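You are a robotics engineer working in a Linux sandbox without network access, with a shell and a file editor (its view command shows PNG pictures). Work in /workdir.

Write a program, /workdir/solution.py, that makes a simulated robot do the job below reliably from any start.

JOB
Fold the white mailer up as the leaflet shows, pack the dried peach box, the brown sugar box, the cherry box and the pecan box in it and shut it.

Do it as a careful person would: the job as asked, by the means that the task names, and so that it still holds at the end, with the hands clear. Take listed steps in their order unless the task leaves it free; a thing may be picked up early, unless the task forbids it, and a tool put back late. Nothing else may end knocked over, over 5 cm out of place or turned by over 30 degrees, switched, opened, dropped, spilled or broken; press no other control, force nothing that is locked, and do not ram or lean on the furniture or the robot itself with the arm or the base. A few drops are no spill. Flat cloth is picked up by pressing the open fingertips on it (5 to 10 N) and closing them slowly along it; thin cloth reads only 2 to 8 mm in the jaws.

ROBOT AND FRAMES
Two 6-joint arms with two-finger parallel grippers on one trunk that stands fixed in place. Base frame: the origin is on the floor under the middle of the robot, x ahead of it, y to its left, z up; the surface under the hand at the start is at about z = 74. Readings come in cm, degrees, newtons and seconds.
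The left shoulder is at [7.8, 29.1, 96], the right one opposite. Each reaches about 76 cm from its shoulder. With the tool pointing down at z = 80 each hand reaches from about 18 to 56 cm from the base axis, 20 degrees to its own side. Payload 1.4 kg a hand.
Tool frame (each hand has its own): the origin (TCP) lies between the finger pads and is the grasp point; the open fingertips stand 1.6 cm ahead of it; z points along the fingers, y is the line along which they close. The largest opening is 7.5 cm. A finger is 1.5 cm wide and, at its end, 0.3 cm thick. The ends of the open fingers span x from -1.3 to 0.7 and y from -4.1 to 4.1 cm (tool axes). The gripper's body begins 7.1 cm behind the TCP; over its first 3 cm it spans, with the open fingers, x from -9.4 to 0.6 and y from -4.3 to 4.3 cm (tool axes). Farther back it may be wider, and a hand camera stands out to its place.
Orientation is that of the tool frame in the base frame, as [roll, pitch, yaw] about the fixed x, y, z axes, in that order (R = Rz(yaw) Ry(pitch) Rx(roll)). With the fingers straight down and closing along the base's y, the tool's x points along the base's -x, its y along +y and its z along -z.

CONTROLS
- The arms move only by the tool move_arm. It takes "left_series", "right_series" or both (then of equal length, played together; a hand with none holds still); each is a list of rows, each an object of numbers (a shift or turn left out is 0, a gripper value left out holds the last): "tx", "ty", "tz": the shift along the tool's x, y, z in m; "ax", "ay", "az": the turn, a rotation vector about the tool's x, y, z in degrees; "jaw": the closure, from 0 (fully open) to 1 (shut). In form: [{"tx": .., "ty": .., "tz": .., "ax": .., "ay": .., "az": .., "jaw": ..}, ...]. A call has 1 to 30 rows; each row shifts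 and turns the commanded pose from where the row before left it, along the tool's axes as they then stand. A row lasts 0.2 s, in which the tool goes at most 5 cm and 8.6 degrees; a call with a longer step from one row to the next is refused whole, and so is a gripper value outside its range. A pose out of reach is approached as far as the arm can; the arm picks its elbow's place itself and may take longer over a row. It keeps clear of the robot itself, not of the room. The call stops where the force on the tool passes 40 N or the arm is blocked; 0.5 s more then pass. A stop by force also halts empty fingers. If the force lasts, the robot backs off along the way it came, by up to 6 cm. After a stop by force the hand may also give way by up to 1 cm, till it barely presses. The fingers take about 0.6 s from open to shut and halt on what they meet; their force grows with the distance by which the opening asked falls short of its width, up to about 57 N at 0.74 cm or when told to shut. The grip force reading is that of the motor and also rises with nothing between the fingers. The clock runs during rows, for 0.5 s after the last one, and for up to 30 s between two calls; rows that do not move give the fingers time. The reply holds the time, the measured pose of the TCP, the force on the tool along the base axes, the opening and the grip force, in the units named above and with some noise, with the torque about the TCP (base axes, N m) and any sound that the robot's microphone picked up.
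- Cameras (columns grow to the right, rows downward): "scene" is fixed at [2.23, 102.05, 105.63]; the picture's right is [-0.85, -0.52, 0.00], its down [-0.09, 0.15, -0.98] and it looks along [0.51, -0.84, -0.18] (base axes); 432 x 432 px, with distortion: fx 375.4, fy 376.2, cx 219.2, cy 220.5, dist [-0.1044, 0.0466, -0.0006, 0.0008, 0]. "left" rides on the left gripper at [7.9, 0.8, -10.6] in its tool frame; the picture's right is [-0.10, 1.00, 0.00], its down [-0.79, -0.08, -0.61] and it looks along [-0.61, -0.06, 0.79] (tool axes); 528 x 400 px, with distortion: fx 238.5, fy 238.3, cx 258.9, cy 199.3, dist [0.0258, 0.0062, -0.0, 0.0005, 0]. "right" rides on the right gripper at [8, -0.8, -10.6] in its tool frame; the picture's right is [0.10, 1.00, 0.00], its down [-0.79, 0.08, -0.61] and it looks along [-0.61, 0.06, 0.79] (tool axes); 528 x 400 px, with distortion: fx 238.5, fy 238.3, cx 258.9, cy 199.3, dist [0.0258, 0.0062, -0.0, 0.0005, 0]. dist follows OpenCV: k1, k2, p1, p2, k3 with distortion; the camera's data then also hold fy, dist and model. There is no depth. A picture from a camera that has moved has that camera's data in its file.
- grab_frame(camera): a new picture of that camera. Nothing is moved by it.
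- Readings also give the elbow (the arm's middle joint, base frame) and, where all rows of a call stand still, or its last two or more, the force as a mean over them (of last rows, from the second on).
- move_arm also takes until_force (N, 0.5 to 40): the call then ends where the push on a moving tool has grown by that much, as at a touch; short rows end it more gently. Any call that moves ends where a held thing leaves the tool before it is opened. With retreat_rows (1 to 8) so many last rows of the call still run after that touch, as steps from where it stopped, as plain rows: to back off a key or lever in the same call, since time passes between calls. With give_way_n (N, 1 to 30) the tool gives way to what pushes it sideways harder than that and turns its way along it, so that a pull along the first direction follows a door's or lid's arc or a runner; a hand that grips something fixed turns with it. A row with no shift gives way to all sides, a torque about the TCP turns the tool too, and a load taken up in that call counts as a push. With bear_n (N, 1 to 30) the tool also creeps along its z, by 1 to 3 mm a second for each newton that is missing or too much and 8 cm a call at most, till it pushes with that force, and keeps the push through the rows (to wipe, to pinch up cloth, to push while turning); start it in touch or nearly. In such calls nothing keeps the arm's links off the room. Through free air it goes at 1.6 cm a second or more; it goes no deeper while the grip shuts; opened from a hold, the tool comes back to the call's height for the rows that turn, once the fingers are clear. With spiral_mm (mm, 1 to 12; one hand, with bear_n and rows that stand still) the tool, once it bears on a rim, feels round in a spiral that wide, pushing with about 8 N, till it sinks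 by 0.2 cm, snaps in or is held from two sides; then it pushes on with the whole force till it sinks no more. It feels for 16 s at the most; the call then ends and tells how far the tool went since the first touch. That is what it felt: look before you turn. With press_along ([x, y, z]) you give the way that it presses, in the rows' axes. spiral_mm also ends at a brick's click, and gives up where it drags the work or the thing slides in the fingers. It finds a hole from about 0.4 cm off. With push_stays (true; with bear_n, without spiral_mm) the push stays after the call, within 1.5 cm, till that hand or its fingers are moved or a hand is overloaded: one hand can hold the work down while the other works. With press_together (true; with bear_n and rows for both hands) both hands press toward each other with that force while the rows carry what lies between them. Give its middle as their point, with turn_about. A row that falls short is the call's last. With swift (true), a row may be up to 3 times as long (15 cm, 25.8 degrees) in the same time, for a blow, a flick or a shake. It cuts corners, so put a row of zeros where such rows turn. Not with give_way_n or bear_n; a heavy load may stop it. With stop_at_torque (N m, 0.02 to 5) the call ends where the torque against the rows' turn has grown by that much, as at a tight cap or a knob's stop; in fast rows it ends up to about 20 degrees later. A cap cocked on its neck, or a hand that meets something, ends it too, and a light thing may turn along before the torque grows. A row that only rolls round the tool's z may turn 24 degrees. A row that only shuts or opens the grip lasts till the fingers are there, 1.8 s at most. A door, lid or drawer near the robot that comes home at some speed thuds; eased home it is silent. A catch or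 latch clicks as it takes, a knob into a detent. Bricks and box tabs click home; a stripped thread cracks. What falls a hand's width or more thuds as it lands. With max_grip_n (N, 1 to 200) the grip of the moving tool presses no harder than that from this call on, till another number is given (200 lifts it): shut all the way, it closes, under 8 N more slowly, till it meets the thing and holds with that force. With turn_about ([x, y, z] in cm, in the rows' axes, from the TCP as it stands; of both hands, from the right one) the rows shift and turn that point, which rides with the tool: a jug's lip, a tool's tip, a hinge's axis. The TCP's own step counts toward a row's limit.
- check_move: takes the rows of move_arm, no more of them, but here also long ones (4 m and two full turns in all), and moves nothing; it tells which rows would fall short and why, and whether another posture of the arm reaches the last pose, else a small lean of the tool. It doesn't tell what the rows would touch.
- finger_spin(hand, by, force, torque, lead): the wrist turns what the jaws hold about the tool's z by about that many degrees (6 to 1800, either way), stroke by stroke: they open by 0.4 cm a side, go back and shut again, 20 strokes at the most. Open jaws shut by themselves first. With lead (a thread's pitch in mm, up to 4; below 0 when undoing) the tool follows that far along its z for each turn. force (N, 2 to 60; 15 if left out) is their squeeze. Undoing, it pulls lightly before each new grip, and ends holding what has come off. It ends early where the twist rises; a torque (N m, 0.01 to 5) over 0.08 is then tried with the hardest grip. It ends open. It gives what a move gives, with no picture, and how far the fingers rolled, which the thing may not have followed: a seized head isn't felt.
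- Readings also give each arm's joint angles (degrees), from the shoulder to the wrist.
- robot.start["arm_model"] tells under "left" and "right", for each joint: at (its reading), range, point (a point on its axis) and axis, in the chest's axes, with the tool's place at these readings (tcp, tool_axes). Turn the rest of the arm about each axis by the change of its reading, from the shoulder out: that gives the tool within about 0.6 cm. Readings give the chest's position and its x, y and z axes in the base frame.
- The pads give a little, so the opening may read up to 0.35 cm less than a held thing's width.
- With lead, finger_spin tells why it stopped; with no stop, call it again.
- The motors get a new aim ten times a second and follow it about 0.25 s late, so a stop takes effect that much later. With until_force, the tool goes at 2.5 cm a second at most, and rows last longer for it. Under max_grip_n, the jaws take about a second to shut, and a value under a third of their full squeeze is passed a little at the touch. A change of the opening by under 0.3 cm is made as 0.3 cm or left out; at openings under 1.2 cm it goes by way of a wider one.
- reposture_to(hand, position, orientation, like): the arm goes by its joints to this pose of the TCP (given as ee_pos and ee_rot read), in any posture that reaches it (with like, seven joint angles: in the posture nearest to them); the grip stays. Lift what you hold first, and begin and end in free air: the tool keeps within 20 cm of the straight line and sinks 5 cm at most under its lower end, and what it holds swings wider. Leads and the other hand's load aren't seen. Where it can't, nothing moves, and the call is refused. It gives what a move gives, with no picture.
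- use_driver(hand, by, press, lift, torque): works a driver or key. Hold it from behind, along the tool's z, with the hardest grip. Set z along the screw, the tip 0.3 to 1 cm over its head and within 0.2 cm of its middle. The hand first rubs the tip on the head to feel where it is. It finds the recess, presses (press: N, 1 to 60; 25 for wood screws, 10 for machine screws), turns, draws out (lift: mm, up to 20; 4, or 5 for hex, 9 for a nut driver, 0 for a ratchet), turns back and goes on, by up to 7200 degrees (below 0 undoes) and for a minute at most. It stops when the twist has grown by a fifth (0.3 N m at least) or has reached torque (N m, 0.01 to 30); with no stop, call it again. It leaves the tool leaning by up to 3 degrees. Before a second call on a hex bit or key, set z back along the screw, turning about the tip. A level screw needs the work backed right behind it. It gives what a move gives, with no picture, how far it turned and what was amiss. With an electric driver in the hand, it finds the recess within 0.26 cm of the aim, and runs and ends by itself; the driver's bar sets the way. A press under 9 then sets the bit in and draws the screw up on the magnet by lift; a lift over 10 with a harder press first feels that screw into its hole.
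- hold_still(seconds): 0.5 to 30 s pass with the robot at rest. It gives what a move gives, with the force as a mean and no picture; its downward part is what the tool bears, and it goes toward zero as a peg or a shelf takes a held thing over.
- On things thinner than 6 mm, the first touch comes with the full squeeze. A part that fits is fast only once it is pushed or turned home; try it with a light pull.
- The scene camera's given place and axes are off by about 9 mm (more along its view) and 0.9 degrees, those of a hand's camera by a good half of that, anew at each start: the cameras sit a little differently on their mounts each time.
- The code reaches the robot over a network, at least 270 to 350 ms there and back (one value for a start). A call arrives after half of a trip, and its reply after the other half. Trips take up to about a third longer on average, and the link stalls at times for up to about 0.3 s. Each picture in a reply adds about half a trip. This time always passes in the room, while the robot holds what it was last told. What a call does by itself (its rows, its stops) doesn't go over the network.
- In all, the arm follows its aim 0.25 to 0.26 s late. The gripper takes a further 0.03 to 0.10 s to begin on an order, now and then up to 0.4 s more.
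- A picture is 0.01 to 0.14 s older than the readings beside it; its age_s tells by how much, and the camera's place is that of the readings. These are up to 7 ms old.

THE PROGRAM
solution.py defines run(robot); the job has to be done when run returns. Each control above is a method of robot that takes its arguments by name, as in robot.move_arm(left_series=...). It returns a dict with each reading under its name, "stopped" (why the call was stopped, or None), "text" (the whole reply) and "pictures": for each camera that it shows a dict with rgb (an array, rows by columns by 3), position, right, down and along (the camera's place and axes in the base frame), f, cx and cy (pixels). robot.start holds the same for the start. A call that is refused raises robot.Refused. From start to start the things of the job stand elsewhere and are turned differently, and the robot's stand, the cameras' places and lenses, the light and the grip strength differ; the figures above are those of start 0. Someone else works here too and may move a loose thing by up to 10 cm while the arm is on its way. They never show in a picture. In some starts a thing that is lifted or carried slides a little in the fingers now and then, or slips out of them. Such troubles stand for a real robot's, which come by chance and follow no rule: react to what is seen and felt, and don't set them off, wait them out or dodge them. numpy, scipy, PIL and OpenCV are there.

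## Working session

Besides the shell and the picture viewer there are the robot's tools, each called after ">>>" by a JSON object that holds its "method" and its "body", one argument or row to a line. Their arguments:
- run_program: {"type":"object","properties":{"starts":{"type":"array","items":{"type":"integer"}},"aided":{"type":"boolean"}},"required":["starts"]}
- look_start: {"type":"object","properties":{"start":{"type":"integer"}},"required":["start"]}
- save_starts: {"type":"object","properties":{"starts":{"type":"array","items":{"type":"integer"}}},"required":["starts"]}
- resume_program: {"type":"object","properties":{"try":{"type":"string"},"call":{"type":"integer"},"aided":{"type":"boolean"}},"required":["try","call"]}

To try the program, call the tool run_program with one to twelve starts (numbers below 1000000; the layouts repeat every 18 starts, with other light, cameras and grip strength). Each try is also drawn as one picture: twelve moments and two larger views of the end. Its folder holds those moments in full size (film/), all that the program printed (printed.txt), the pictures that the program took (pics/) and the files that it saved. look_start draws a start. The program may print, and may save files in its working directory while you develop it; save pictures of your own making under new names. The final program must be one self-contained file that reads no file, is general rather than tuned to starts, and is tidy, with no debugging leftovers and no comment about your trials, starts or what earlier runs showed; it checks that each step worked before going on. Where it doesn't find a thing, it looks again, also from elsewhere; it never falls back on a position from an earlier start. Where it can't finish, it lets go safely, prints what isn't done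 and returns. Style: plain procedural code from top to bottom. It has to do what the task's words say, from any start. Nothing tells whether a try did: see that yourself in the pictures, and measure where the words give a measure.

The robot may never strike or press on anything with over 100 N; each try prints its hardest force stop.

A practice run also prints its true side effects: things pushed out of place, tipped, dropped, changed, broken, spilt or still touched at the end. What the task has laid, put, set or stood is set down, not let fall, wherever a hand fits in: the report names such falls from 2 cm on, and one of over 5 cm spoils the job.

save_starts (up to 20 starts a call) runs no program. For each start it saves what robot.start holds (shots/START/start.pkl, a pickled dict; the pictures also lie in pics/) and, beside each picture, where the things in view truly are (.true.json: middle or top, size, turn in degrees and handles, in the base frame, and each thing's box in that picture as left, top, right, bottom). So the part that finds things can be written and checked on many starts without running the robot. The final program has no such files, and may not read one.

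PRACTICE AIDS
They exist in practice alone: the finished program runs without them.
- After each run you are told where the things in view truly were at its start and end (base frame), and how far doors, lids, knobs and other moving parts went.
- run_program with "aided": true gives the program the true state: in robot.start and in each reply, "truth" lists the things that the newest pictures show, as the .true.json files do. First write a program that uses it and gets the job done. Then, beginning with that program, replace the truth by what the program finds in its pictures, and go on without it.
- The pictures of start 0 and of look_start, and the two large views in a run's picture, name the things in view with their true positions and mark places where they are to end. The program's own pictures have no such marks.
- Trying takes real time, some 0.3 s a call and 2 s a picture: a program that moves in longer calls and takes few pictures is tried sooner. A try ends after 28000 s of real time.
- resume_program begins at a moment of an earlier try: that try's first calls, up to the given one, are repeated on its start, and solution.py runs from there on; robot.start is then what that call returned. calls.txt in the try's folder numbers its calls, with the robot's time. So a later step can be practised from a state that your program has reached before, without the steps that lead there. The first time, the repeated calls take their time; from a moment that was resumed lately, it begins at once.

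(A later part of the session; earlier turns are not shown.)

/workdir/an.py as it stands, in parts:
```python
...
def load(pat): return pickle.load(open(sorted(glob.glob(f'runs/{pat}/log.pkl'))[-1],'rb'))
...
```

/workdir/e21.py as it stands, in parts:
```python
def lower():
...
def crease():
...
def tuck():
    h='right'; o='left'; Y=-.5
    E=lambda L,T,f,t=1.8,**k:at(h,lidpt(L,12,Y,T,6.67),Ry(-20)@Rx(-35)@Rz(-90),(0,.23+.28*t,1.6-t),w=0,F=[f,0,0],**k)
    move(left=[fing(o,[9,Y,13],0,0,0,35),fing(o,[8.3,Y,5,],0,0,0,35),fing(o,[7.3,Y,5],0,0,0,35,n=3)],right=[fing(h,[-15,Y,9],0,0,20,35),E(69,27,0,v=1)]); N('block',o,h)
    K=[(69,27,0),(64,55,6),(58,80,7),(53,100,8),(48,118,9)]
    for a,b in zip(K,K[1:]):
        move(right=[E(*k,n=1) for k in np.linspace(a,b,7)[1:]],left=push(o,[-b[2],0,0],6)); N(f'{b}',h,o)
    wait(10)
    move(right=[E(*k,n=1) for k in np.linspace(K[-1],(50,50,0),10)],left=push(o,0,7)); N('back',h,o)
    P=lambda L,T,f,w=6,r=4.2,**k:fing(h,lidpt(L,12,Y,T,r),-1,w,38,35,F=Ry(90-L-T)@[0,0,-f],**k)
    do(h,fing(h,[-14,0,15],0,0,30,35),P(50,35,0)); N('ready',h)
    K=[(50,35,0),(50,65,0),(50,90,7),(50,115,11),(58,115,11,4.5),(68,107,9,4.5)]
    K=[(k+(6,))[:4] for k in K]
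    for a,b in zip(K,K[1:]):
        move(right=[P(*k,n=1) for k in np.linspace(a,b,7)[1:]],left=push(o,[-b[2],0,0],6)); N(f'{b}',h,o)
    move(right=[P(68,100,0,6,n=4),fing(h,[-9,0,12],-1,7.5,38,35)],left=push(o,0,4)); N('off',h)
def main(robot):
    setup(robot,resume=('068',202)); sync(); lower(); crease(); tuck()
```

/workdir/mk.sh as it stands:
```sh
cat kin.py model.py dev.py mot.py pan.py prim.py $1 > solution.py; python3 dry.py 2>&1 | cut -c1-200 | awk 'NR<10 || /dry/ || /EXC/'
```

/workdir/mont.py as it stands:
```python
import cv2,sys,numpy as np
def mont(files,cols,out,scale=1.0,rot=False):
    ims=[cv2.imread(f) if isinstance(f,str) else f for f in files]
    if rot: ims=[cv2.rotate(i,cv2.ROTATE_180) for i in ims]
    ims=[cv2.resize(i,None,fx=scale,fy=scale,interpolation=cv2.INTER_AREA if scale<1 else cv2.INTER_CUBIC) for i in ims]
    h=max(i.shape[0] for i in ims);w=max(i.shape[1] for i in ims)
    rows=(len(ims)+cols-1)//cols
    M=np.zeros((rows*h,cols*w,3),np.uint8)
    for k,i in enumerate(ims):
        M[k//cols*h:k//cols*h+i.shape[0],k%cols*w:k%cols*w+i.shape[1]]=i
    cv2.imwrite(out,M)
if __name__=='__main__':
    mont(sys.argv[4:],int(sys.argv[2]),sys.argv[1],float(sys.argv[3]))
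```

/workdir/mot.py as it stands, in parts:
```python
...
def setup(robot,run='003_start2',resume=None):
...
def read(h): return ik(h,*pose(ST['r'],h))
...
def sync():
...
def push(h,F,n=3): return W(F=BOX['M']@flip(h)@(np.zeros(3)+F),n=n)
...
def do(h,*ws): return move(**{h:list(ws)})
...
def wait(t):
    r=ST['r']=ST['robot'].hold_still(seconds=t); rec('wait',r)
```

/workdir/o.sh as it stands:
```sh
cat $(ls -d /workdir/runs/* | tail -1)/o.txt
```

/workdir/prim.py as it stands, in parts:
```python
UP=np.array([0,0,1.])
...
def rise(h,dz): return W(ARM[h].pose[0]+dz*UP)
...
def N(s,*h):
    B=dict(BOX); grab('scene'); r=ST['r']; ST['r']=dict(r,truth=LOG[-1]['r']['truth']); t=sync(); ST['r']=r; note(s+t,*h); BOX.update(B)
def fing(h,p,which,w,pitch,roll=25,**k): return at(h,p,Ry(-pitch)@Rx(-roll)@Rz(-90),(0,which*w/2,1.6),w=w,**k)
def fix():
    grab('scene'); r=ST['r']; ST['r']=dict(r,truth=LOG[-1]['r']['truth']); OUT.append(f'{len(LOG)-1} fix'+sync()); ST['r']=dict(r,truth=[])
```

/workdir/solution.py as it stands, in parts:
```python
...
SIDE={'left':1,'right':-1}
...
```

```bash
cd /workdir && sh o.sh
```

```text
205 on rW=88 M[44.6, 1.1, 74.1] 1 t0 r(-3.3 2.8 17.7) e(-0.4 -0.2 1.0) F(0 -1 -6) w5.0 
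208 lfree L=40 lW=88 M[44.6, 1.1, 74.1] 1 t0 r(-4.3 2.8 16.9) e(-1.4 -0.2 0.3) F(1 0 -3) w4.97 
210 pulled L=58 T=-1 rW=89 M[41.8, -0.8, 74.2] -7 t0 r(-7.5 3.5 14.1) e(-0.1 0.3 -0.7) F(-1 1 -1) w6.22 M[42.1, -0.6, 74.3] -5 t2 
212 down L=81 lW=89 M[41.2, -1.1, 74.1] -9 t0 r(-9.0 3.8 9.4) e(0.2 0.3 -0.7) F(-1 2 1) w7.5 
214 fix L=58 M[41.1, -1.1, 74.1] -9 t0
217 hold L=88 rW=89 l(2.5 2.0 8.0) e(-1.0 1.0 0.2) F(2 -3 -16) 
219 on T=10 r(-12.4 1.9 7.2) e(-0.9 1.8 -1.1) F(0 -1 -2) 
221 25 F=91 L=87 T=40 r(-11.2 1.9 4.3) e(-0.3 1.8 -1.0) F(3 -2 -6) T=40 
223 50 L=86 T=58 r(-10.1 2.2 3.0) e(-0.5 2.1 -0.5) F(9 -8 -14) T=56 
227 fix L=71 T=22 M[41.2, -1.2, 74.1] -9 t0
229 block L=69 T=24 M[41.1, -1.2, 74.1] -9 t0 l(7.4 -0.3 4.1) e(-0.0 0.3 -0.9) F(-0 -0 1) r(-12.0 -1.7 9.2) e(-0.2 -0.0 -0.3) F(0 1 1) 
231 (64, 55, 6) L=51 T=83 rW=88 M[40.3, -1.2, 74.2] -5 t0 r(-8.5 -1.5 8.0) e(1.2 0.6 0.1) F(4 -0 1) l(7.3 -0.5 4.1) e(-0.8 0.2 -0.9) F(-5 0 0) L=52 T=79 M[40.4, -1.2, 74.1] -6 t0 
233 (58, 80, 7) L=38 T=123 lW=88 M[38.5, -1.0, 74.1] -5 t0 r(-3.9 -1.6 8.2) e(2.3 0.7 0.8) F(4 -1 -1) l(6.8 -0.6 4.0) e(-2.6 0.4 -1.0) F(-4 -0 -1) L=39 T=120 M[38.9, -1.1, 74.1] -5 t0 
235 (53, 100, 8) L=26 T=153 lW=86 rW=86 M[37.6, -1.0, 74.1] -3 t0 r(0.8 -1.5 9.2) e(3.5 0.7 1.9) F(3 -1 -2) l(6.5 -0.6 3.8) e(-4.1 0.7 -1.2) F(-3 -0 -1) 
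237 (48, 118, 9) L=14 T=172 lW=74 rW=74 M[37.0, -1.4, 74.1] 3 t0 r(4.0 -1.6 9.8) e(3.8 0.8 2.3) F(5 -0 -3) l(6.3 -0.7 3.9) e(-4.7 1.4 -1.1) F(-4 -1 -2) 
240 back L=12 T=104 lW=70 rW=71 M[37.0, -1.3, 74.1] 3 t0 r(-5.0 -3.5 12.6) e(0.1 -0.0 0.1) F(-1 1 1) l(10.9 -1.8 4.4) e(-0.3 0.3 -0.6) F(0 -0 -0) 
242 ready M[37.0, -1.3, 74.1] 3 t0 r(-0.9 -1.3 17.2) e(-0.4 0.0 -0.2) F(5 -2 -4) w6.05 
244 (50, 65, 0, 6) B=89 T=121 lW=52 rW=52 M[37.3, -1.2, 74.2] 3 t0 r(-0.0 -1.7 16.5) e(0.4 -0.5 1.1) F(4 -2 -5) w6.05 l(10.7 -2.0 4.5) e(-0.2 0.3 -0.5) F(0 -1 -0) rW=53 
246 (50, 90, 7, 6) L=13 T=172 rW=51 M[37.0, -1.4, 74.1] 5 t0 r(1.1 0.5 12.7) e(0.2 1.6 -1.1) F(1 1 -2) w6.03 l(6.7 -0.9 3.6) e(-4.1 1.5 -1.4) F(-2 -1 -2) M[37.1, -1.4, 74.1] 5 t0 
248 (50, 115, 11, 6) rW=50 M[37.7, -1.6, 74.2] 9 t0 r(1.1 0.6 12.2) e(-0.8 1.4 -0.7) F(22 -1 -13) w5.97 l(6.5 -0.9 3.8) e(-3.6 1.9 -1.2) F(-7 -1 -5) 
250 (58, 115, 11, 4.5) M[37.6, -1.6, 74.2] 9 t0 r(2.0 0.9 12.1) e(0.9 1.9 1.0) F(16 -1 -8) w4.42 l(6.6 -0.9 3.8) e(-3.6 1.9 -1.3) F(-7 -1 -5) 
252 (68, 107, 9, 4.5) L=15 lt=83 lW=50 rt=83 rI=96 rW=49 M[38.1, -1.2, 74.2] 9 t0 r(2.0 0.7 10.9) e(2.2 1.7 1.6) F(6 -0 -3) w4.47 l(6.4 -0.9 3.9) e(-3.3 2.2 -1.1) F(-5 -2 -5) 
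254 off L=9 T=106 lW=49 rW=48 M[38.9, -0.6, 74.1] 3 t0 r(-4.4 -0.4 13.5) e(-0.7 0.2 -0.8) F(0 1 1) w7.45 T=107 
```

```bash
cd /workdir && python3 - <<'E'
s=open('e21.py').read()
s=s.replace("(64,55,6),(58,80,7),(53,100,8),(48,118,9)","(64,55,2),(58,80,2),(54,100,2),(52,112,2)").replace("wait(10)","wait(2)")
s=s.replace("(50,90,7),(50,115,11),(58,115,11,4.5),(68,107,9,4.5)","(50,90,1),(50,115,3),(58,115,3,4.5),(68,107,2,4.5)")
s=s.replace("setup(robot,resume=('068',202)); sync(); lower(); crease(); tuck()","setup(robot,resume=('075',227)); fix(); tuck(); shut()")
s=s.replace("def main","""def shut():
    h='right'; o='left'
    do(o,rise(o,8),fing(o,[5,18,18],0,0,0,35))
    do(h,fing(h,[-7,1,17],0,0,10),fing(h,[-3.5,1,14],0,0,5),fing(h,[-4.5,1,7.7],0,0,5,F=-8*UP,v=1)); N('press',h)
    do(h,push(h,0),rise(h,8)); N('free'); wait(20); N('free')
def main""")
open('e21.py','w').write(s)
E
sh mk.sh e21.py
```

```text
ARMS 248 5 6 0.7
ARMS 250 0 6 0.6
dry ok 263
```

>>> {"method": "resume_program", "body": {
  "try": "075_start2",
  "call": 227,
  "aided": true
}}

```text
start 2: the program ran to its end; ended at 650 s after 35 calls; force stops 0; side effects: none; picture: runs/076_start2/film.png
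truly, at the start (base frame, cm): white mailer middle [39.0, 1.5, 74.1], turned -98.0 degrees; dried peach box middle [56.1, 38.4, 75.2], turned -106.0 degrees; white mailer inside top [39.4, 1.5, 74.3], turned -98.0 degrees; brown sugar box middle [49.1, -33.2, 75.2], turned 78.0 degrees; cherry box middle [35.1, 34.0, 75.0], turned 117.0 degrees; pecan box middle [29.1, -28.4, 75.0], turned 1.0 degrees; white mailer left front ear middle [31.1, 15.0, 74.1], turned to -0.0 degrees (shut 90.0, open 0.0); white mailer right front ear middle [27.8, -9.3, 74.1], turned to -0.0 degrees (shut 90.0, open 0.0); white mailer left outer wall middle [40.9, 14.9, 74.1], turned to 0.0 degrees (shut 90.0, open 0.0); white mailer left wall top middle [41.4, 18.8, 74.1], turned to 0.0 degrees (shut 90.0, open 0.0); white mailer front wall middle [29.4, 2.8, 74.1], turned to 0.0 degrees (shut 90.0, open 0.0); white mailer left inner wall middle [41.9, 22.7, 74.1], turned to 0.0 degrees (shut 90.0, open 0.0); white mailer right outer wall middle [37.2, -11.9, 74.1], turned to -0.0 degrees (shut 90.0, open 0.0); white mailer right wall top middle [36.7, -15.8, 74.1], turned to 0.0 degrees (shut 90.0, open 0.0); white mailer right inner wall middle [36.2, -19.7, 74.1], turned to 0.0 degrees (shut 90.0, open 0.0); white mailer left back ear middle [50.3, 12.4, 74.1], turned to 0.0 degrees (shut 90.0, open 0.0)
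truly, at the end (base frame, cm): white mailer lid middle [41.7, -1.3, 81.2], turned to 91.4 degrees (shut 90.0, open 0.0); white mailer right wall top middle [40.4, -10.7, 81.5], turned to 81.2 degrees (shut 90.0, open 0.0); white mailer front wall middle [35.5, -0.5, 77.8], turned to 89.4 degrees (shut 90.0, open 0.0); white mailer tuck flap middle [35.8, -0.5, 77.7], turned to 88.3 degrees (shut 90.0, open 0.0); white mailer right lid wing middle [40.6, -10.0, 78.5], turned to 89.2 degrees (shut 90.0, open 0.0); white mailer left wall top middle [42.9, 8.1, 81.5], turned to 82.1 degrees (shut 90.0, open 0.0); white mailer right inner wall middle [40.4, -10.3, 78.0], turned to 98.2 degrees (shut 90.0, open 0.0); white mailer left lid wing middle [43.0, 7.4, 78.5], turned to 89.2 degrees (shut 90.0, open 0.0); white mailer back wall middle [47.7, -2.1, 77.8], turned to 90.9 degrees (shut 90.0, open 0.0); white mailer left front ear middle [39.5, 8.6, 77.7], turned to 89.6 degrees (shut 90.0, open 0.0); white mailer left inner wall middle [42.9, 7.8, 77.9], turned to 97.3 degrees (shut 90.0, open 0.0); white mailer left outer wall middle [43.0, 8.5, 77.8], turned to 89.7 degrees (shut 90.0, open 0.0); mailer leaflet middle [73.3, 32.4, 87.3], turned -88.0 degrees
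truly, parts that move: white mailer left front ear turns from 90 (shut) to 0 (open) degrees: -0 at the start, -0 to 89.6 on the way, 89.6 at the end; white mailer right front ear turns from 90 (shut) to 0 (open) degrees: -0 at the start, -0 to 89.6 on the way, 89.6 at the end; white mailer left outer wall turns from 90 (shut) to 0 (open) degrees: 0 at the start, 0 to 89.7 on the way, 89.7 at the end; white mailer left wall top turns from 90 (shut) to 0 (open) degrees: 0 at the start, 0 to 82.1 on the way, 82.1 at the end; white mailer front wall turns from 90 (shut) to 0 (open) degrees: 0 at the start, 0 to 91.2 on the way, 89.4 at the end; white mailer left inner wall turns from 90 (shut) to 0 (open) degrees: 0 at the start, 0 to 97.3 on the way, 97.3 at the end; white mailer right outer wall turns from 90 (shut) to 0 (open) degrees: -0 at the start, -0 to 89.7 on the way, 89.7 at the end; white mailer right wall top turns from 90 (shut) to 0 (open) degrees: 0 at the start, 0 to 81.2 on the way, 81.2 at the end
```

```bash
cd /workdir && sh o.sh
```

```text
228 fix L=71 T=22 M[41.2, -1.2, 74.1] -9 t0
230 block L=70 T=23 M[41.2, -1.2, 74.1] -9 t0 l(7.3 -0.3 4.2) e(-0.0 0.2 -0.8) F(-0 -0 1) r(-12.2 -1.6 9.3) e(-0.3 0.0 -0.3) F(1 -0 -1) 
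232 (64, 55, 2) L=67 T=48 M[41.1, -1.3, 74.1] -7 t0 r(-11.2 -1.3 7.3) e(-0.6 0.6 -0.6) F(5 -3 -4) l(7.3 -0.4 4.1) e(-0.0 0.2 -0.9) F(-2 0 1) 
234 (58, 80, 2) L=64 T=65 M[41.1, -1.3, 74.1] -7 t0 r(-10.3 -1.3 6.3) e(-1.5 0.6 -0.9) F(5 -1 -1) l(7.4 -0.4 4.1) e(-0.0 0.2 -0.9) F(-3 0 1) 
236 (54, 100, 2) L=57 T=93 rW=89 M[41.1, -1.3, 74.1] -7 t0 r(-7.7 -1.3 6.2) e(-1.0 0.5 -0.7) F(3 -0 -0) l(7.4 -0.4 4.1) e(-0.0 0.2 -0.9) F(-2 0 1) 
238 (52, 112, 2) L=55 T=103 M[41.2, -1.4, 74.1] -7 t0 r(-6.8 -1.4 6.0) e(-1.3 0.5 -0.7) F(4 -1 -1) l(7.2 -0.4 4.1) e(-0.0 0.2 -0.9) F(-3 0 1) 
241 back L=52 T=55 M[41.7, -1.2, 74.1] -8 t0 r(-10.3 -1.8 12.6) e(-0.0 -0.1 0.1) F(0 0 -1) l(7.2 -0.6 4.7) e(0.4 0.1 -0.3) F(-0 -1 -1) 
243 ready M[41.7, -1.2, 74.1] -8 t0 r(-5.8 -0.3 17.1) e(-0.4 0.2 -0.4) F(3 -2 -3) w6.05 
245 (50, 65, 0, 6) T=63 M[41.7, -1.2, 74.1] -8 t0 r(-5.4 -0.5 15.1) e(-0.4 -0.0 -0.2) F(3 -2 -3) w6.05 l(7.2 -0.6 4.8) e(0.4 0.1 -0.2) F(-0 -1 -1) 
247 (50, 90, 1, 6) T=85 M[41.7, -1.2, 74.1] -8 t0 r(-4.5 -0.5 13.5) e(-0.5 -0.0 -0.4) F(-0 2 2) w6.05 l(7.2 -0.6 4.7) e(0.4 0.1 -0.3) F(-1 -0 -0) 
249 (50, 115, 3, 6) L=54 T=108 M[41.7, -1.2, 74.1] -8 t0 r(-3.1 -0.4 12.2) e(-0.7 0.1 -0.7) F(5 -1 -2) w6.08 l(7.2 -0.6 4.7) e(0.4 0.1 -0.3) F(-3 -0 -0) T=108 
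251 (58, 115, 3, 4.5) L=56 T=117 M[41.7, -1.2, 74.1] -8 t0 r(-3.1 -0.2 11.2) e(0.3 0.3 0.2) F(2 -0 0) w4.5 l(7.2 -0.7 4.7) e(0.4 0.1 -0.3) F(-3 -0 -0) 
253 (68, 107, 2, 4.5) L=64 T=114 M[41.7, -1.2, 74.1] -8 t0 r(-3.5 -0.3 10.0) e(0.6 0.2 0.8) F(3 -2 -3) w4.53 l(7.1 -0.7 4.8) e(0.3 -0.0 -0.2) F(-2 -0 -0) 
255 off F=90 T=106 M[41.7, -1.2, 74.1] -8 t0 r(-6.5 -0.5 14.8) e(0.1 -0.4 0.5) F(1 -0 -3) w7.5 
258 press F=89 L=91 T=88 rW=89 M[41.7, -1.2, 74.1] -7 t0 r(-5.5 2.2 7.4) e(-0.5 1.2 -0.3) F(0 -2 -9) 
260 free M[41.7, -1.2, 74.1] -7 t0 
262 free M[41.7, -1.2, 74.1] -7 t0 
```

View /workdir/runs/076_start2/film.png

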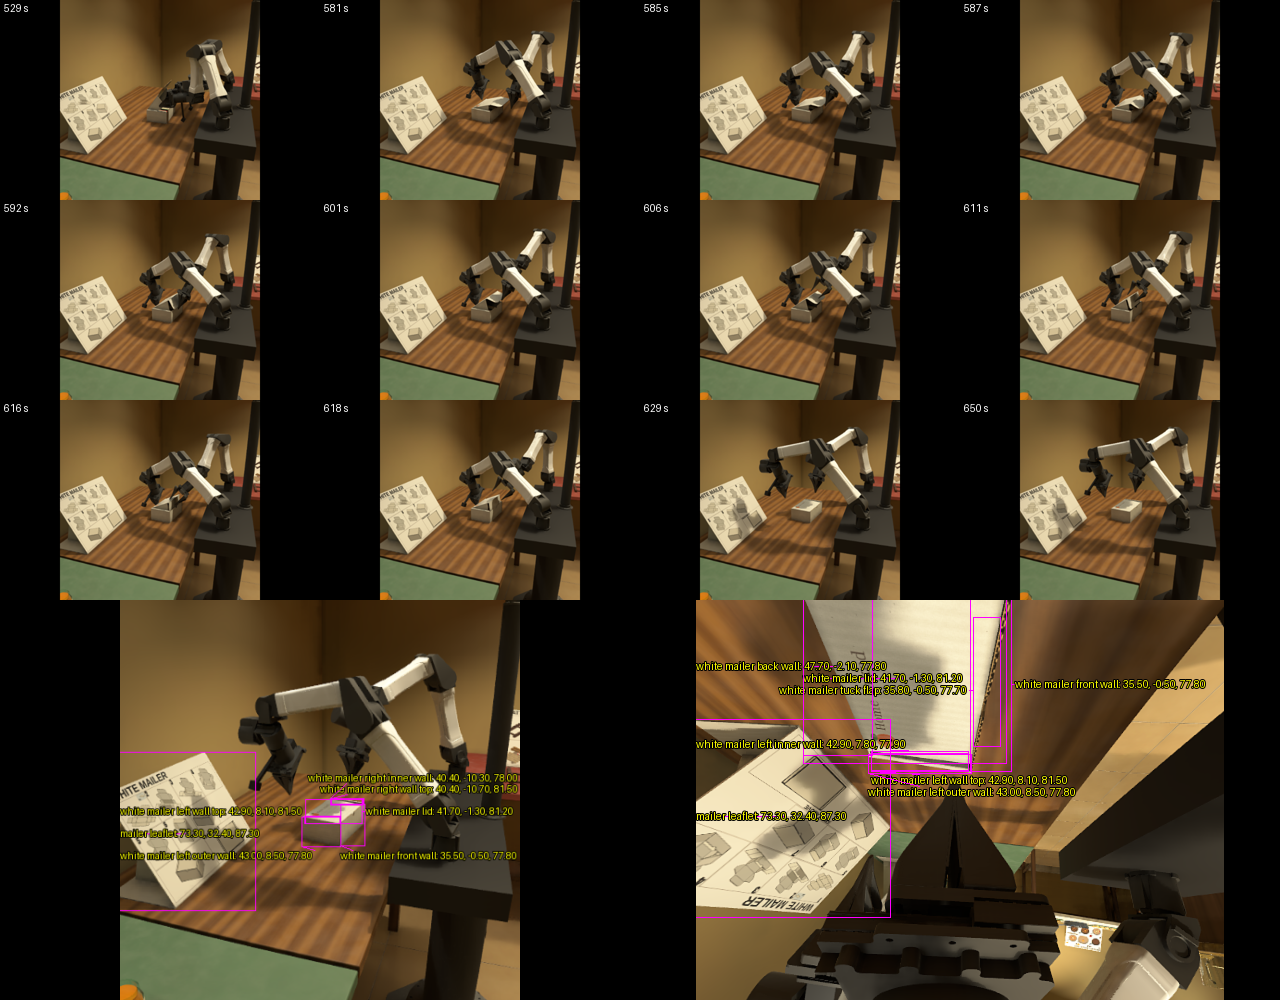

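```bash
cd /workdir && python3 - <<'E'
s=open('e21.py').read(); s=s[:s.index('def main')]
open('prim.py','a').write(s)
E
cp prim.py prim_v1.py; cat fit0.py; cat cal1.py; cat e2.py; cat lib0.py | head -40
```

```text
from an import *
from scipy.optimize import least_squares
from scipy.ndimage import map_coordinates, gaussian_filter
# straight edges of one half: (x0,y0,x1,y1), outside to the left of travel
SEG=np.array([(-13.42,1.5,-13.42,9),(-13.18,10,-13.05,12.3),(-12.78,13.14,-11.86,14.82),(-11.3,15.22,-7.3,15.22),(-6.29,15.6,-6.29,16.9),(-5.85,17.8,-5.6,24.4),(-1.6,24.9,1.6,24.9),(5.6,24.4,5.85,17.8),(6.29,16.9,6.29,15.6),(7.3,15.22,11.3,15.22),(11.86,14.82,12.78,13.14),(19.1,15.1,22.2,15.1),(22.72,14.52,24.61,9.23),(26,8.27,29.6,8.27),(32.12,5.6,32.12,0),(16.1,13.15,18.4,14.95)])
def samples(SEG):
    P=[];N=[];I=[]
    for k,(a,b,c,d) in enumerate(SEG):
        L=np.hypot(c-a,d-b); n=np.array([-(d-b),c-a,0])/L
        for t in np.linspace(0,1,max(3,int(L/.4))):
            for s in (1,-1):
                P.append([a+(c-a)*t,s*(b+(d-b)*t),0]);N.append(n*[1,s,1]);I.append((k,t))
    return np.array(P),np.array(N),np.array(I)
def moved(cam,x): return cam[0]+x[:3],rv(x[3:])@cam[1]
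def fitcam(pic,cam,M,SEG,spans=(30,20,12,6,3,3)):
    P,N,I=samples(SEG); P=P@M[1].T+M[0]; N=N@M[1].T
    im=pic['rgb'].astype(float); B=gaussian_filter(im[...,2],.6); Rr=gaussian_filter(im[...,0],.6)
    for span in spans:
        Q=P.copy(); Q[:,2]=np.where(((cam[0]-P)*N).sum(1)>0,74.0,74.28)
        u=proj(pic,cam,Q); t=proj(pic,cam,Q+.05*np.cross(N,[0,0,1]))-u; n=t[:,::-1]*[1,-1]; n/=np.linalg.norm(n,axis=1)[:,None]+1e-9
        n*=np.sign(((proj(pic,cam,Q+.05*N)-u)*n).sum(1))[:,None]
        s=np.arange(-span-3,span+3.01,.25); xy=u[:,None]+s[:,None]*n[:,None]
        b=map_coordinates(B,[xy[...,1],xy[...,0]],order=1,mode='nearest'); r=map_coordinates(Rr,[xy[...,1],xy[...,0]],order=1,mode='nearest')
        g=b[:,9:-15]-b[:,15:-9]; ok=(r[:,24:]>1.7*b[:,24:])&(b[:,:-24]>1.4*b[:,24:])
        g=g*ok; k=g.argmax(1); k=np.clip(k,2,g.shape[1]-3); ii=np.arange(len(k)); g0=b[:,9:-15]-b[:,15:-9]; a_,b_,c_=g0[ii,k-2],g0[ii,k],g0[ii,k+2]; d=s[12:-12][k]+.5*np.clip((c_-a_)/(2*np.maximum(2*b_-a_-c_,1e-6)),-1,1); m=u+d[:,None]*n
        good=(g.max(1)>8)&(m>5).all(1)&(m<[523,395]).all(1)&(abs(d)<span)
        f=lambda x:((proj(pic,moved(cam,x),Q[good])-m[good])*n[good]).sum(1)
        o=least_squares(lambda x:np.r_[f(x),x*(1 if span>5 else .1)],np.zeros(6),loss='cauchy',f_scale=span/6); res=f(o.x); cam=moved(cam,o.x)
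    sc=((proj(pic,cam,Q+.1*N)-proj(pic,cam,Q))*n).sum(1)*10
    return cam,dict(I=I[good],res=res,sc=sc[good],Q=Q[good],m=m[good],n=n[good],facing=Q[good,2]<74.1)
if __name__=='__main__':
    V=[]
    for run in ('003_start2','003_start11'):
        L=load(run); m=truth(L[0]['r'])['white mailer']; M=(np.array(m['centre'][:2]+[74.14]),Rz(m['yaw']+90))
        for i,e in enumerate(L):
            if e['kind']=='grab' and e['cam']!='scene':
                pic=e['r']['pictures'][e['cam']]; V.append(dict(run=run,i=i,h=e['cam'],pic=pic,cam=campose(pic),M=M,r=L[i-1]['r'],cmd=e['cmd']))
    for it in range(4):
        for v in V: v['cam'],v['o']=fitcam(v['pic'],v['cam'],v['M'],SEG,*([(4,3)] if it else []))
        print(np.array([np.median(abs(v['o']['res'])) for v in V]))
        for k in range(len(SEG)):
            t,e,w,fc=[np.concatenate([f(v['o'])[v['o']['I'][:,0]==k] for v in V]) for f in (lambda o:o['I'][:,1],lambda o:-o['res']/o['sc'],lambda o:o['sc'],lambda o:o['facing'])]
            x=least_squares(lambda x:((x[0]*(1-t)+x[1]*t-e)*w)[~fc],[0,0],loss='cauchy',f_scale=.3).x
            a,b,c,d=SEG[k]; n=np.array([-(d-b),c-a])/np.hypot(c-a,d-b)
            if abs(n).max()>.999: x[:]=x.mean()
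            SEG[k]+=np.r_[n*x[0],n*x[1]]
            if it==3: print(SEG[k],np.median(e[fc]) if fc.any() else None,fc.sum(),(~fc).sum())
    pickle.dump(V,open('V.pkl','wb'))
from fit0 import *
exec(open('model.py').read())
V=pickle.load(open('V.pkl','rb'))
def tip(im,u):
    x0,y0=int(u[0])-24,int(u[1])-20; a=cv2.resize(im[y0:y0+48,x0:x0+48].astype(np.float32),None,fx=4,fy=4,interpolation=cv2.INTER_CUBIC)
    lo=np.percentile(a[-30:],15); hi=np.percentile(a[:60],15); n,lab,st,_=cv2.connectedComponentsWithStats((a<(lo+hi)/2).astype(np.uint8))
    m=lab==1+st[1:,4].argmax(); ys,xs=np.nonzero(m); top=np.nonzero(m.sum(1)>=10)[0][0]; x=xs[ys<top+8].mean()
    return np.array([x0+(x+.5)/4-.5,y0+top/4-.5])
CAL={}
for run in ('003_start2','003_start11'):
  L=load(run)
  for h in SIDE:
    W=[v for v in V if v['run']==run and v['h']==h]
    for v in W:
        p,R=pose(L[0]['r'],h); c,C=campose(L[0]['r']['pictures'][h]); mount=R.T@(c-p),R.T@C; c,C=campose(v['pic']); R=C@mount[1].T; v['q']=ik(h,c-R@mount[0],R); v['g']=grav(h,v['q']); v['sg']=np.sign(ik(h,*v['cmd'][h])-v['q'])
    pic=W[0]['pic']; T=np.array([[.57,0,1.6]])
    u=np.array([tip(np.percentile([v['pic']['rgb'][...,0] for v in W],70,axis=0),proj(pic,mount,T[0]))])
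    if 1:
        T=np.r_[T,[[.57,-3.92,1.6],[.57,3.92,1.6]]]; u=np.r_[u,[tip(L[0]['r']['pictures'][h]['rgb'][...,0],proj(pic,mount,t)) for t in T[1:]]]
    if (run,h)==('003_start2','left'): T,u=T[:2],u[:2]
    def res(X):
        o=[(X-PRIOR)/SIGMA,((proj(pic,true_cam((np.zeros(3),np.eye(3)),mount,X),T)-u)*[2,w]).ravel()]
        for v in W:
            b=v['o']; k=abs(b['res'])<.5
            o.append(((proj(pic,true_cam(true_pose(h,v['q'],v['sg'],X,v['g']),mount,X),b['Q'][k])-b['m'][k])*b['n'][k]).sum(1)*.4)
        return np.concatenate(o)
    for w in (0,2):
        o=least_squares(res,PRIOR); CAL[run,h]=o.x,mount
        print(h,w,o.cost,(proj(pic,true_cam((np.zeros(3),np.eye(3)),mount,o.x),T)-u).ravel())
    print(o.x)
    print('lag',np.median([abs(ik(h,*v['cmd'][h])-v['q']) for v in W],0))
pickle.dump(CAL,open('CAL.pkl','wb'))
def run(robot):
    init(robot)
    rng=np.random.default_rng(1)
    T={t['name']:t for t in robot.start['truth']} if isinstance(robot.start['truth'],list) else {t['name']:t for t in robot.start['truth']['things']}
    c=np.array(T['white mailer']['centre'])
    home={h:(np.array([25,48.*SIDE[h],98]),Rz(40*SIDE[h])@DOWN) for h in SIDE}
    for h in SIDE: jgo(h,*home[h],1)
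    for h in SIDE:
        k=0
        while k<16:
            p=np.array([rng.uniform(28,58),c[1]+rng.uniform(-22,22),rng.uniform(84,100)])
            R=Rz(rng.uniform(-180,180))@Ry(rng.uniform(-20,45))@Rx(rng.uniform(-35,35))@DOWN
            cam=p+R@[8,0,-10.6]; d=R@[-.4,0,.9]; hit=cam+d*(74-cam[2])/d[2]
            if margin(ik(h,p,R))<5 or np.linalg.norm(hit[:2]-c[:2]-[6,0])>12 or cam[0]<22: continue
            P=jline(h,CMD[h],(p,R))
            if min(x[0][2] for x in P)<82 or min(x[0][0] for x in P)<24: continue
            play({h:P}); grab(h); k+=1
        jgo(h,*home[h])
    grab('scene')
    dump()
import numpy as np, cv2, pickle
from scipy.spatial.transform import Rotation as Rot
np.set_printoptions(precision=2,suppress=True,linewidth=200)
def rotm(rpy): return Rot.from_euler('xyz',rpy,degrees=True).as_matrix()
def rv(v): return Rot.from_rotvec(v,degrees=True).as_matrix()
def Rx(a): return rv([a,0,0])
def Ry(a): return rv([0,a,0])
def Rz(a): return rv([0,0,a])
DOWN=np.diag([-1.,1,-1])
def pose(r,h): return np.array(r[h+'_ee_pos'],float),rotm(r[h+'_ee_rot'])
def rows_to(p0,R0,p1,R1,n,jaw=None):
    w=Rot.from_matrix(R0.T@R1).as_rotvec(degrees=True)/n
    rows=[];R=R0
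    for i in range(n):
        t=R.T@(np.array(p1)-p0)/n/100
        d=dict(tx=t[0],ty=t[1],tz=t[2],ax=w[0],ay=w[1],az=w[2])
        if jaw is not None: d['jaw']=jaw
        rows.append({k:float(v) for k,v in d.items()}); R=R@rv(w)
    return rows
def nrows(p0,R0,p1,R1,v=3,w=7):
    return int(max(1,np.ceil(np.linalg.norm(np.array(p1)-p0)/v),np.ceil(np.degrees(Rot.from_matrix(R0.T@R1).magnitude())/w)))
```

```bash
cd /workdir && ls shots/0 shots/0/pics; cat an.py; python3 mont.py v/m.png 6 0.5 $(for i in $(seq 0 17); do ls shots/$i/pics/*left.png; done)
```

```text
shots/0:
pics
start.pkl

shots/0/pics:
000_left.json
000_left.png
000_left.true.json
000_right.json
000_right.png
000_right.true.json
000_scene.json
000_scene.png
000_scene.true.json
from kin import *
from mont import mont
import glob
def load(pat): return pickle.load(open(sorted(glob.glob(f'runs/{pat}/log.pkl'))[-1],'rb'))
def truth(r):
    t=r['truth']; t=t if isinstance(t,list) else t['things']
    return {x['name'].replace('white mailer ',''):x for x in t}
def campose(pic):
    R=np.array([pic['right'],pic['down'],pic['along']]).T; u,_,v=np.linalg.svd(R)
    return np.array(pic['position'],float),u@v
def proj(pic,cam,P):
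    X=(np.asarray(P,float)-cam[0])@cam[1]; z=np.maximum(X[...,2],1e-3); x,y=X[...,0]/z,X[...,1]/z
    k1,k2,p1,p2,k3=pic['dist']; r=x*x+y*y; g=1+k1*r+k2*r*r
    return np.stack([pic['f']*(x*g+2*p1*x*y+p2*(r+2*x*x))+pic['cx'],pic['fy']*(y*g+p1*(r+2*y*y)+2*p2*x*y)+pic['cy']],-1)
def rect(pic,cam,M,s=12,xr=(-17,36),yr=(-28,28),z=.14):
    X,Y=np.meshgrid(np.arange(xr[1],xr[0],-1/s),np.arange(yr[1],yr[0],-1/s),indexing='ij')
    P=np.stack([X,Y,0*X+z],-1)@M[1].T+M[0]
    uv=np.clip(proj(pic,cam,P),-10,2000).astype(np.float32)
    return cv2.remap(np.ascontiguousarray(pic['rgb'][...,::-1]),uv[...,0],uv[...,1],cv2.INTER_CUBIC)
```

View /workdir/v/m.png

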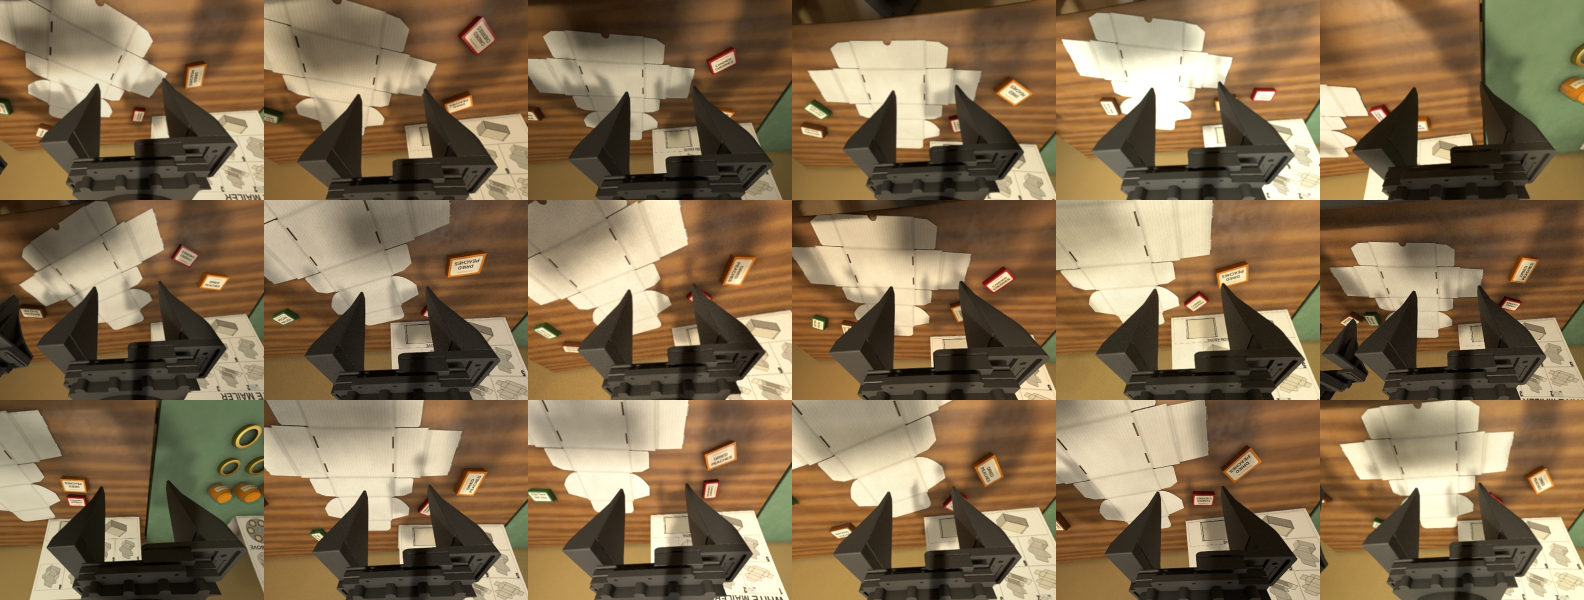

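```bash
cd /workdir && cat > t5.py <<'E'
from an import *
import json
for i in range(18):
    T={}
    for f in glob.glob(f'shots/{i}/pics/*.true.json'):
        t=json.load(open(f)); t=t if isinstance(t,list) else t['things']
        T.update({x['name']:x for x in t})
    r=pickle.load(open(f'shots/{i}/start.pkl','rb'))
    f=lambda n,o=0:(f"({T[n]['centre'][0]:.0f},{T[n]['centre'][1]:.0f},{(T[n]['yaw']+o+90)%180-90:.0f})" if n in T else '-')
    print(i,'M',f('white mailer',90),'pe',f('dried peach box'),'ch',f('cherry box'),'su',f('brown sugar box'),'pc',f('pecan box'),'lf',f('mailer leaflet',90),'L',np.round(r['left_ee_pos']).astype(int),'R',np.round(r['right_ee_pos']).astype(int),[(n[:9],round(x.get('centre',[0])[0]),round(x.get('centre',[0,0])[1])) for n,x in T.items() if 'mailer' not in n and ' box' not in n and abs(x.get('centre',[0,0])[1])<70])
print(T['mailer leaflet']); print(r['pictures']['left'].keys(), r.keys())
E
python3 t5.py
```

```text
0 M (33,4,-31) pe (42,36,7) ch (58,18,-13) su (65,-26,-40) pc (49,-33,-25) lf - L [29 17 99] R [ 31 -11  95] []
1 M (33,-0,-21) pe (51,33,-70) ch (32,33,44) su (29,-30,-73) pc (47,-31,48) lf - L [31 13 95] R [ 30 -15 100] []
2 M (39,2,-8) pe (56,38,74) ch (35,34,-63) su (49,-33,78) pc (29,-28,1) lf - L [29 16 98] R [ 26  -8 100] []
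3 M (41,13,-3) pe (44,47,53) ch (57,33,15) su (59,-25,65) pc (49,-17,30) lf - L [32 23 95] R [ 37 -46  95] []
4 M (35,5,-14) pe (53,29,-83) ch (51,42,81) su (48,-18,-8) pc (64,-21,-60) lf - L [ 29  17 101] R [ 28 -43 100] []
5 M (40,-5,-13) pe (57,34,83) ch (51,24,6) su (52,-27,-5) pc (34,-37,79) lf - L [34 51 95] R [ 31 -13  97] []
6 M (35,3,18) pe (46,46,73) ch (35,35,57) su (49,-24,74) pc (69,-11,-26) lf - L [ 29  17 102] R [32 -9 95] []
7 M (29,-5,13) pe (38,26,-87) ch (56,20,64) su (39,-36,67) pc (53,-33,-69) lf - L [33  8 95] R [ 30 -15 102] []
8 M (33,4,10) pe (43,42,-15) ch (50,32,45) su (66,-23,66) pc (54,-26,8) lf - L [33 22 95] R [ 28 -44  95] []
9 M (33,-9,-6) pe (50,16,22) ch (38,25,-44) su (58,-31,-18) pc (54,-42,-35) lf - L [27  5 98] R [ 28 -18  99] []
10 M (32,10,0) pe (43,42,-77) ch (52,31,-49) su (41,-27,-26) pc (45,-18,19) lf - L [34 30 95] R [32 -8 95] []
11 M (38,-6,-6) pe (36,31,-13) ch (50,30,68) su (53,-37,-61) pc (53,-28,-7) lf - L [ 26   8 101] R [ 36 -17  95] []
12 M (28,-0,7) pe (41,26,85) ch (49,24,85) su (58,-30,-59) pc (48,-20,-74) lf - L [ 26  46 102] R [ 32 -52  95] []
13 M (36,10,-4) pe (46,41,-6) ch (55,30,-29) su (47,-27,78) pc (69,-14,10) lf - L [34 20 95] R [ 36 -47  95] []
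14 M (27,5,-4) pe (37,40,-69) ch (48,40,4) su (49,-43,-11) pc (48,-21,86) lf - L [ 32  22 101] R [ 35 -49  95] []
15 M (27,4,15) pe (43,36,34) ch (54,28,-36) su (64,-14,-79) pc (46,-24,3) lf - L [36 17 95] R [ 35 -48  95] []
16 M (36,12,2) pe (44,45,-49) ch (54,35,81) su (56,-20,-14) pc (44,-20,73) lf - L [38 32 95] R [27 -3 95] []
17 M (34,6,0) pe (43,42,36) ch (51,28,48) su (45,-39,-76) pc (61,-20,58) lf - L [ 31  13 101] R [ 31 -12  97] []Traceback (most recent call last):
  File "/workdir/t5.py", line 11, in <module>
    print(T['mailer leaflet']); print(r['pictures']['left'].keys(), r.keys())
          ~^^^^^^^^^^^^^^^^^^
KeyError: 'mailer leaflet'
```

```bash
cd /workdir; for r in 003_start2 003_start11 056_start2 065_start2 075_start2 076_start2; do echo $r $(stat -c '%w' runs/$r | cut -c12-19) $(stat -c '%y' runs/$r/solution.py runs/$r/film.png | cut -c12-19) $(ls runs/$r/pics/*.png | wc -l) $(tail -1 runs/$r/calls.txt | cut -c1-60); done; stat -c '%y' solution.py; cat > t5.py <<'E'
from an import *
for i in range(18):
    r=pickle.load(open(f'shots/{i}/start.pkl','rb')); s=''
    for h in SIDE:
        a=cv2.GaussianBlur(r['pictures'][h]['rgb'].astype(np.float32),(0,0),1); c=np.log((a[...,2]+3)/(a[...,0]+3)); t=c[:190]
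        s+=f" | wood {np.percentile(t[t<-.6],[5,50,98])} card {np.percentile(t[t>-.6],[8,50,95]) if (t>-.6).sum()>3000 else ''} grip {np.median(c[370:390,200:300]):.2f} {np.median(a[260:280,160:180,1]):.0f}"
    print(i,s)
E
python3 t5.py
```

```text
003_start2 05:28:29 05:28:29 00:00:00 36 70 150.3 s grab_frame
003_start11 05:28:28 05:28:28 00:00:00 36 69 153.8 s grab_frame
056_start2 10:33:45 10:33:45 00:00:00 12 90 257.2 s move_arm
065_start2 12:20:21 12:20:21 00:00:00 1 149 391.6 s grab_frame
075_start2 13:40:43 13:40:43 00:00:00 23 254 626.7 s grab_frame
076_start2 13:47:30 13:47:30 00:00:00 18 262 649.9 s grab_frame
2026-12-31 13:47:22.383530798 +0000
0  | wood [-1.1  -0.84 -0.62] card [-0.38 -0.29 -0.18] grip -0.30 33 | wood [-1.08 -0.96 -0.76] card [-0.34 -0.28 -0.14] grip -0.26 44
1  | wood [-1.12 -0.86 -0.65] card [-0.39 -0.35 -0.3 ] grip -0.41 28 | wood [-1.16 -1.   -0.74] card [-0.36 -0.31 -0.27] grip -0.60 74
2  | wood [-1.26 -0.87 -0.64] card [-0.35 -0.26 -0.24] grip -0.26 25 | wood [-1.19 -0.96 -0.67] card [-0.47 -0.35 -0.31] grip -0.35 38
3  | wood [-1.13 -0.81 -0.62] card [-0.54 -0.25 -0.22] grip -0.29 31 | wood [-0.97 -0.83 -0.67] card [-0.53 -0.42 -0.22] grip -0.77 22
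4  | wood [-0.96 -0.73 -0.61] card [-0.58 -0.19 -0.  ] grip -0.21 47 | wood [-1.02 -0.81 -0.63] card [-0.53 -0.27 -0.2 ] grip -0.32 40
5  | wood [-1.   -0.81 -0.63] card [-0.28 -0.26 -0.24] grip -0.62 28 | wood [-1.08 -0.87 -0.64] card [-0.36 -0.26 -0.2 ] grip -0.31 44
6  | wood [-1.13 -0.86 -0.62] card [-0.47 -0.25 -0.22] grip -0.26 25 | wood [-1.13 -0.98 -0.7 ] card [-0.34 -0.26 -0.23] grip -0.32 25
7  | wood [-1.08 -0.78 -0.61] card [-0.49 -0.24 -0.21] grip -0.20 26 | wood [-1.09 -0.88 -0.63] card [-0.32 -0.24 -0.21] grip -0.20 37
8  | wood [-1.09 -0.89 -0.65] card [-0.34 -0.29 -0.2 ] grip -0.32 36 | wood [-0.97 -0.81 -0.65] card [-0.5  -0.32 -0.07] grip -0.45 31
9  | wood [-1.2  -0.84 -0.63] card [-0.41 -0.34 -0.3 ] grip -0.32 29 | wood [-1.13 -0.95 -0.64] card [-0.33 -0.28 -0.18] grip -0.31 37
10  | wood [-1.04 -0.84 -0.62] card [-0.32 -0.27 -0.21] grip -0.25 40 | wood [-1.16 -0.96 -0.69] card [-0.38 -0.32 -0.27] grip -0.48 48
11  | wood [-1.12 -0.85 -0.63] card [-0.46 -0.29 -0.27] grip -0.34 25 | wood [-1.19 -1.04 -0.72] card [-0.36 -0.3  -0.28] grip -0.35 37
12  | wood [-1.35 -0.74 -0.61] card [-0.56 -0.18 -0.16] grip -0.61 22 | wood [-0.97 -0.76 -0.61] card [-0.59 -0.36 -0.09] grip -0.27 29
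13  | wood [-1.01 -0.77 -0.61] card [-0.36 -0.22 -0.2 ] grip -0.27 34 | wood [-0.9  -0.73 -0.61] card [-0.59 -0.51 -0.11] grip -0.54 44
14  | wood [-1.01 -0.8  -0.61] card [-0.52 -0.22 -0.13] grip -0.27 40 | wood [-0.88 -0.72 -0.61] card [-0.59 -0.51 -0.  ] grip -0.32 41
15  | wood [-1.08 -0.86 -0.62] card [-0.3  -0.26 -0.19] grip -0.32 37 | wood [-1.   -0.82 -0.64] card [-0.57 -0.39 -0.07] grip -0.52 32
16  | wood [-1.06 -0.87 -0.62] card [-0.49 -0.26 -0.24] grip -0.28 38 | wood [-1.23 -1.02 -0.69] card [-0.39 -0.34 -0.33] grip -0.34 34
17  | wood [-1.06 -0.85 -0.62] card [-0.36 -0.26 -0.14] grip -0.25 40 | wood [-1.14 -0.97 -0.71] card [-0.37 -0.3  -0.19] grip -0.33 41
```

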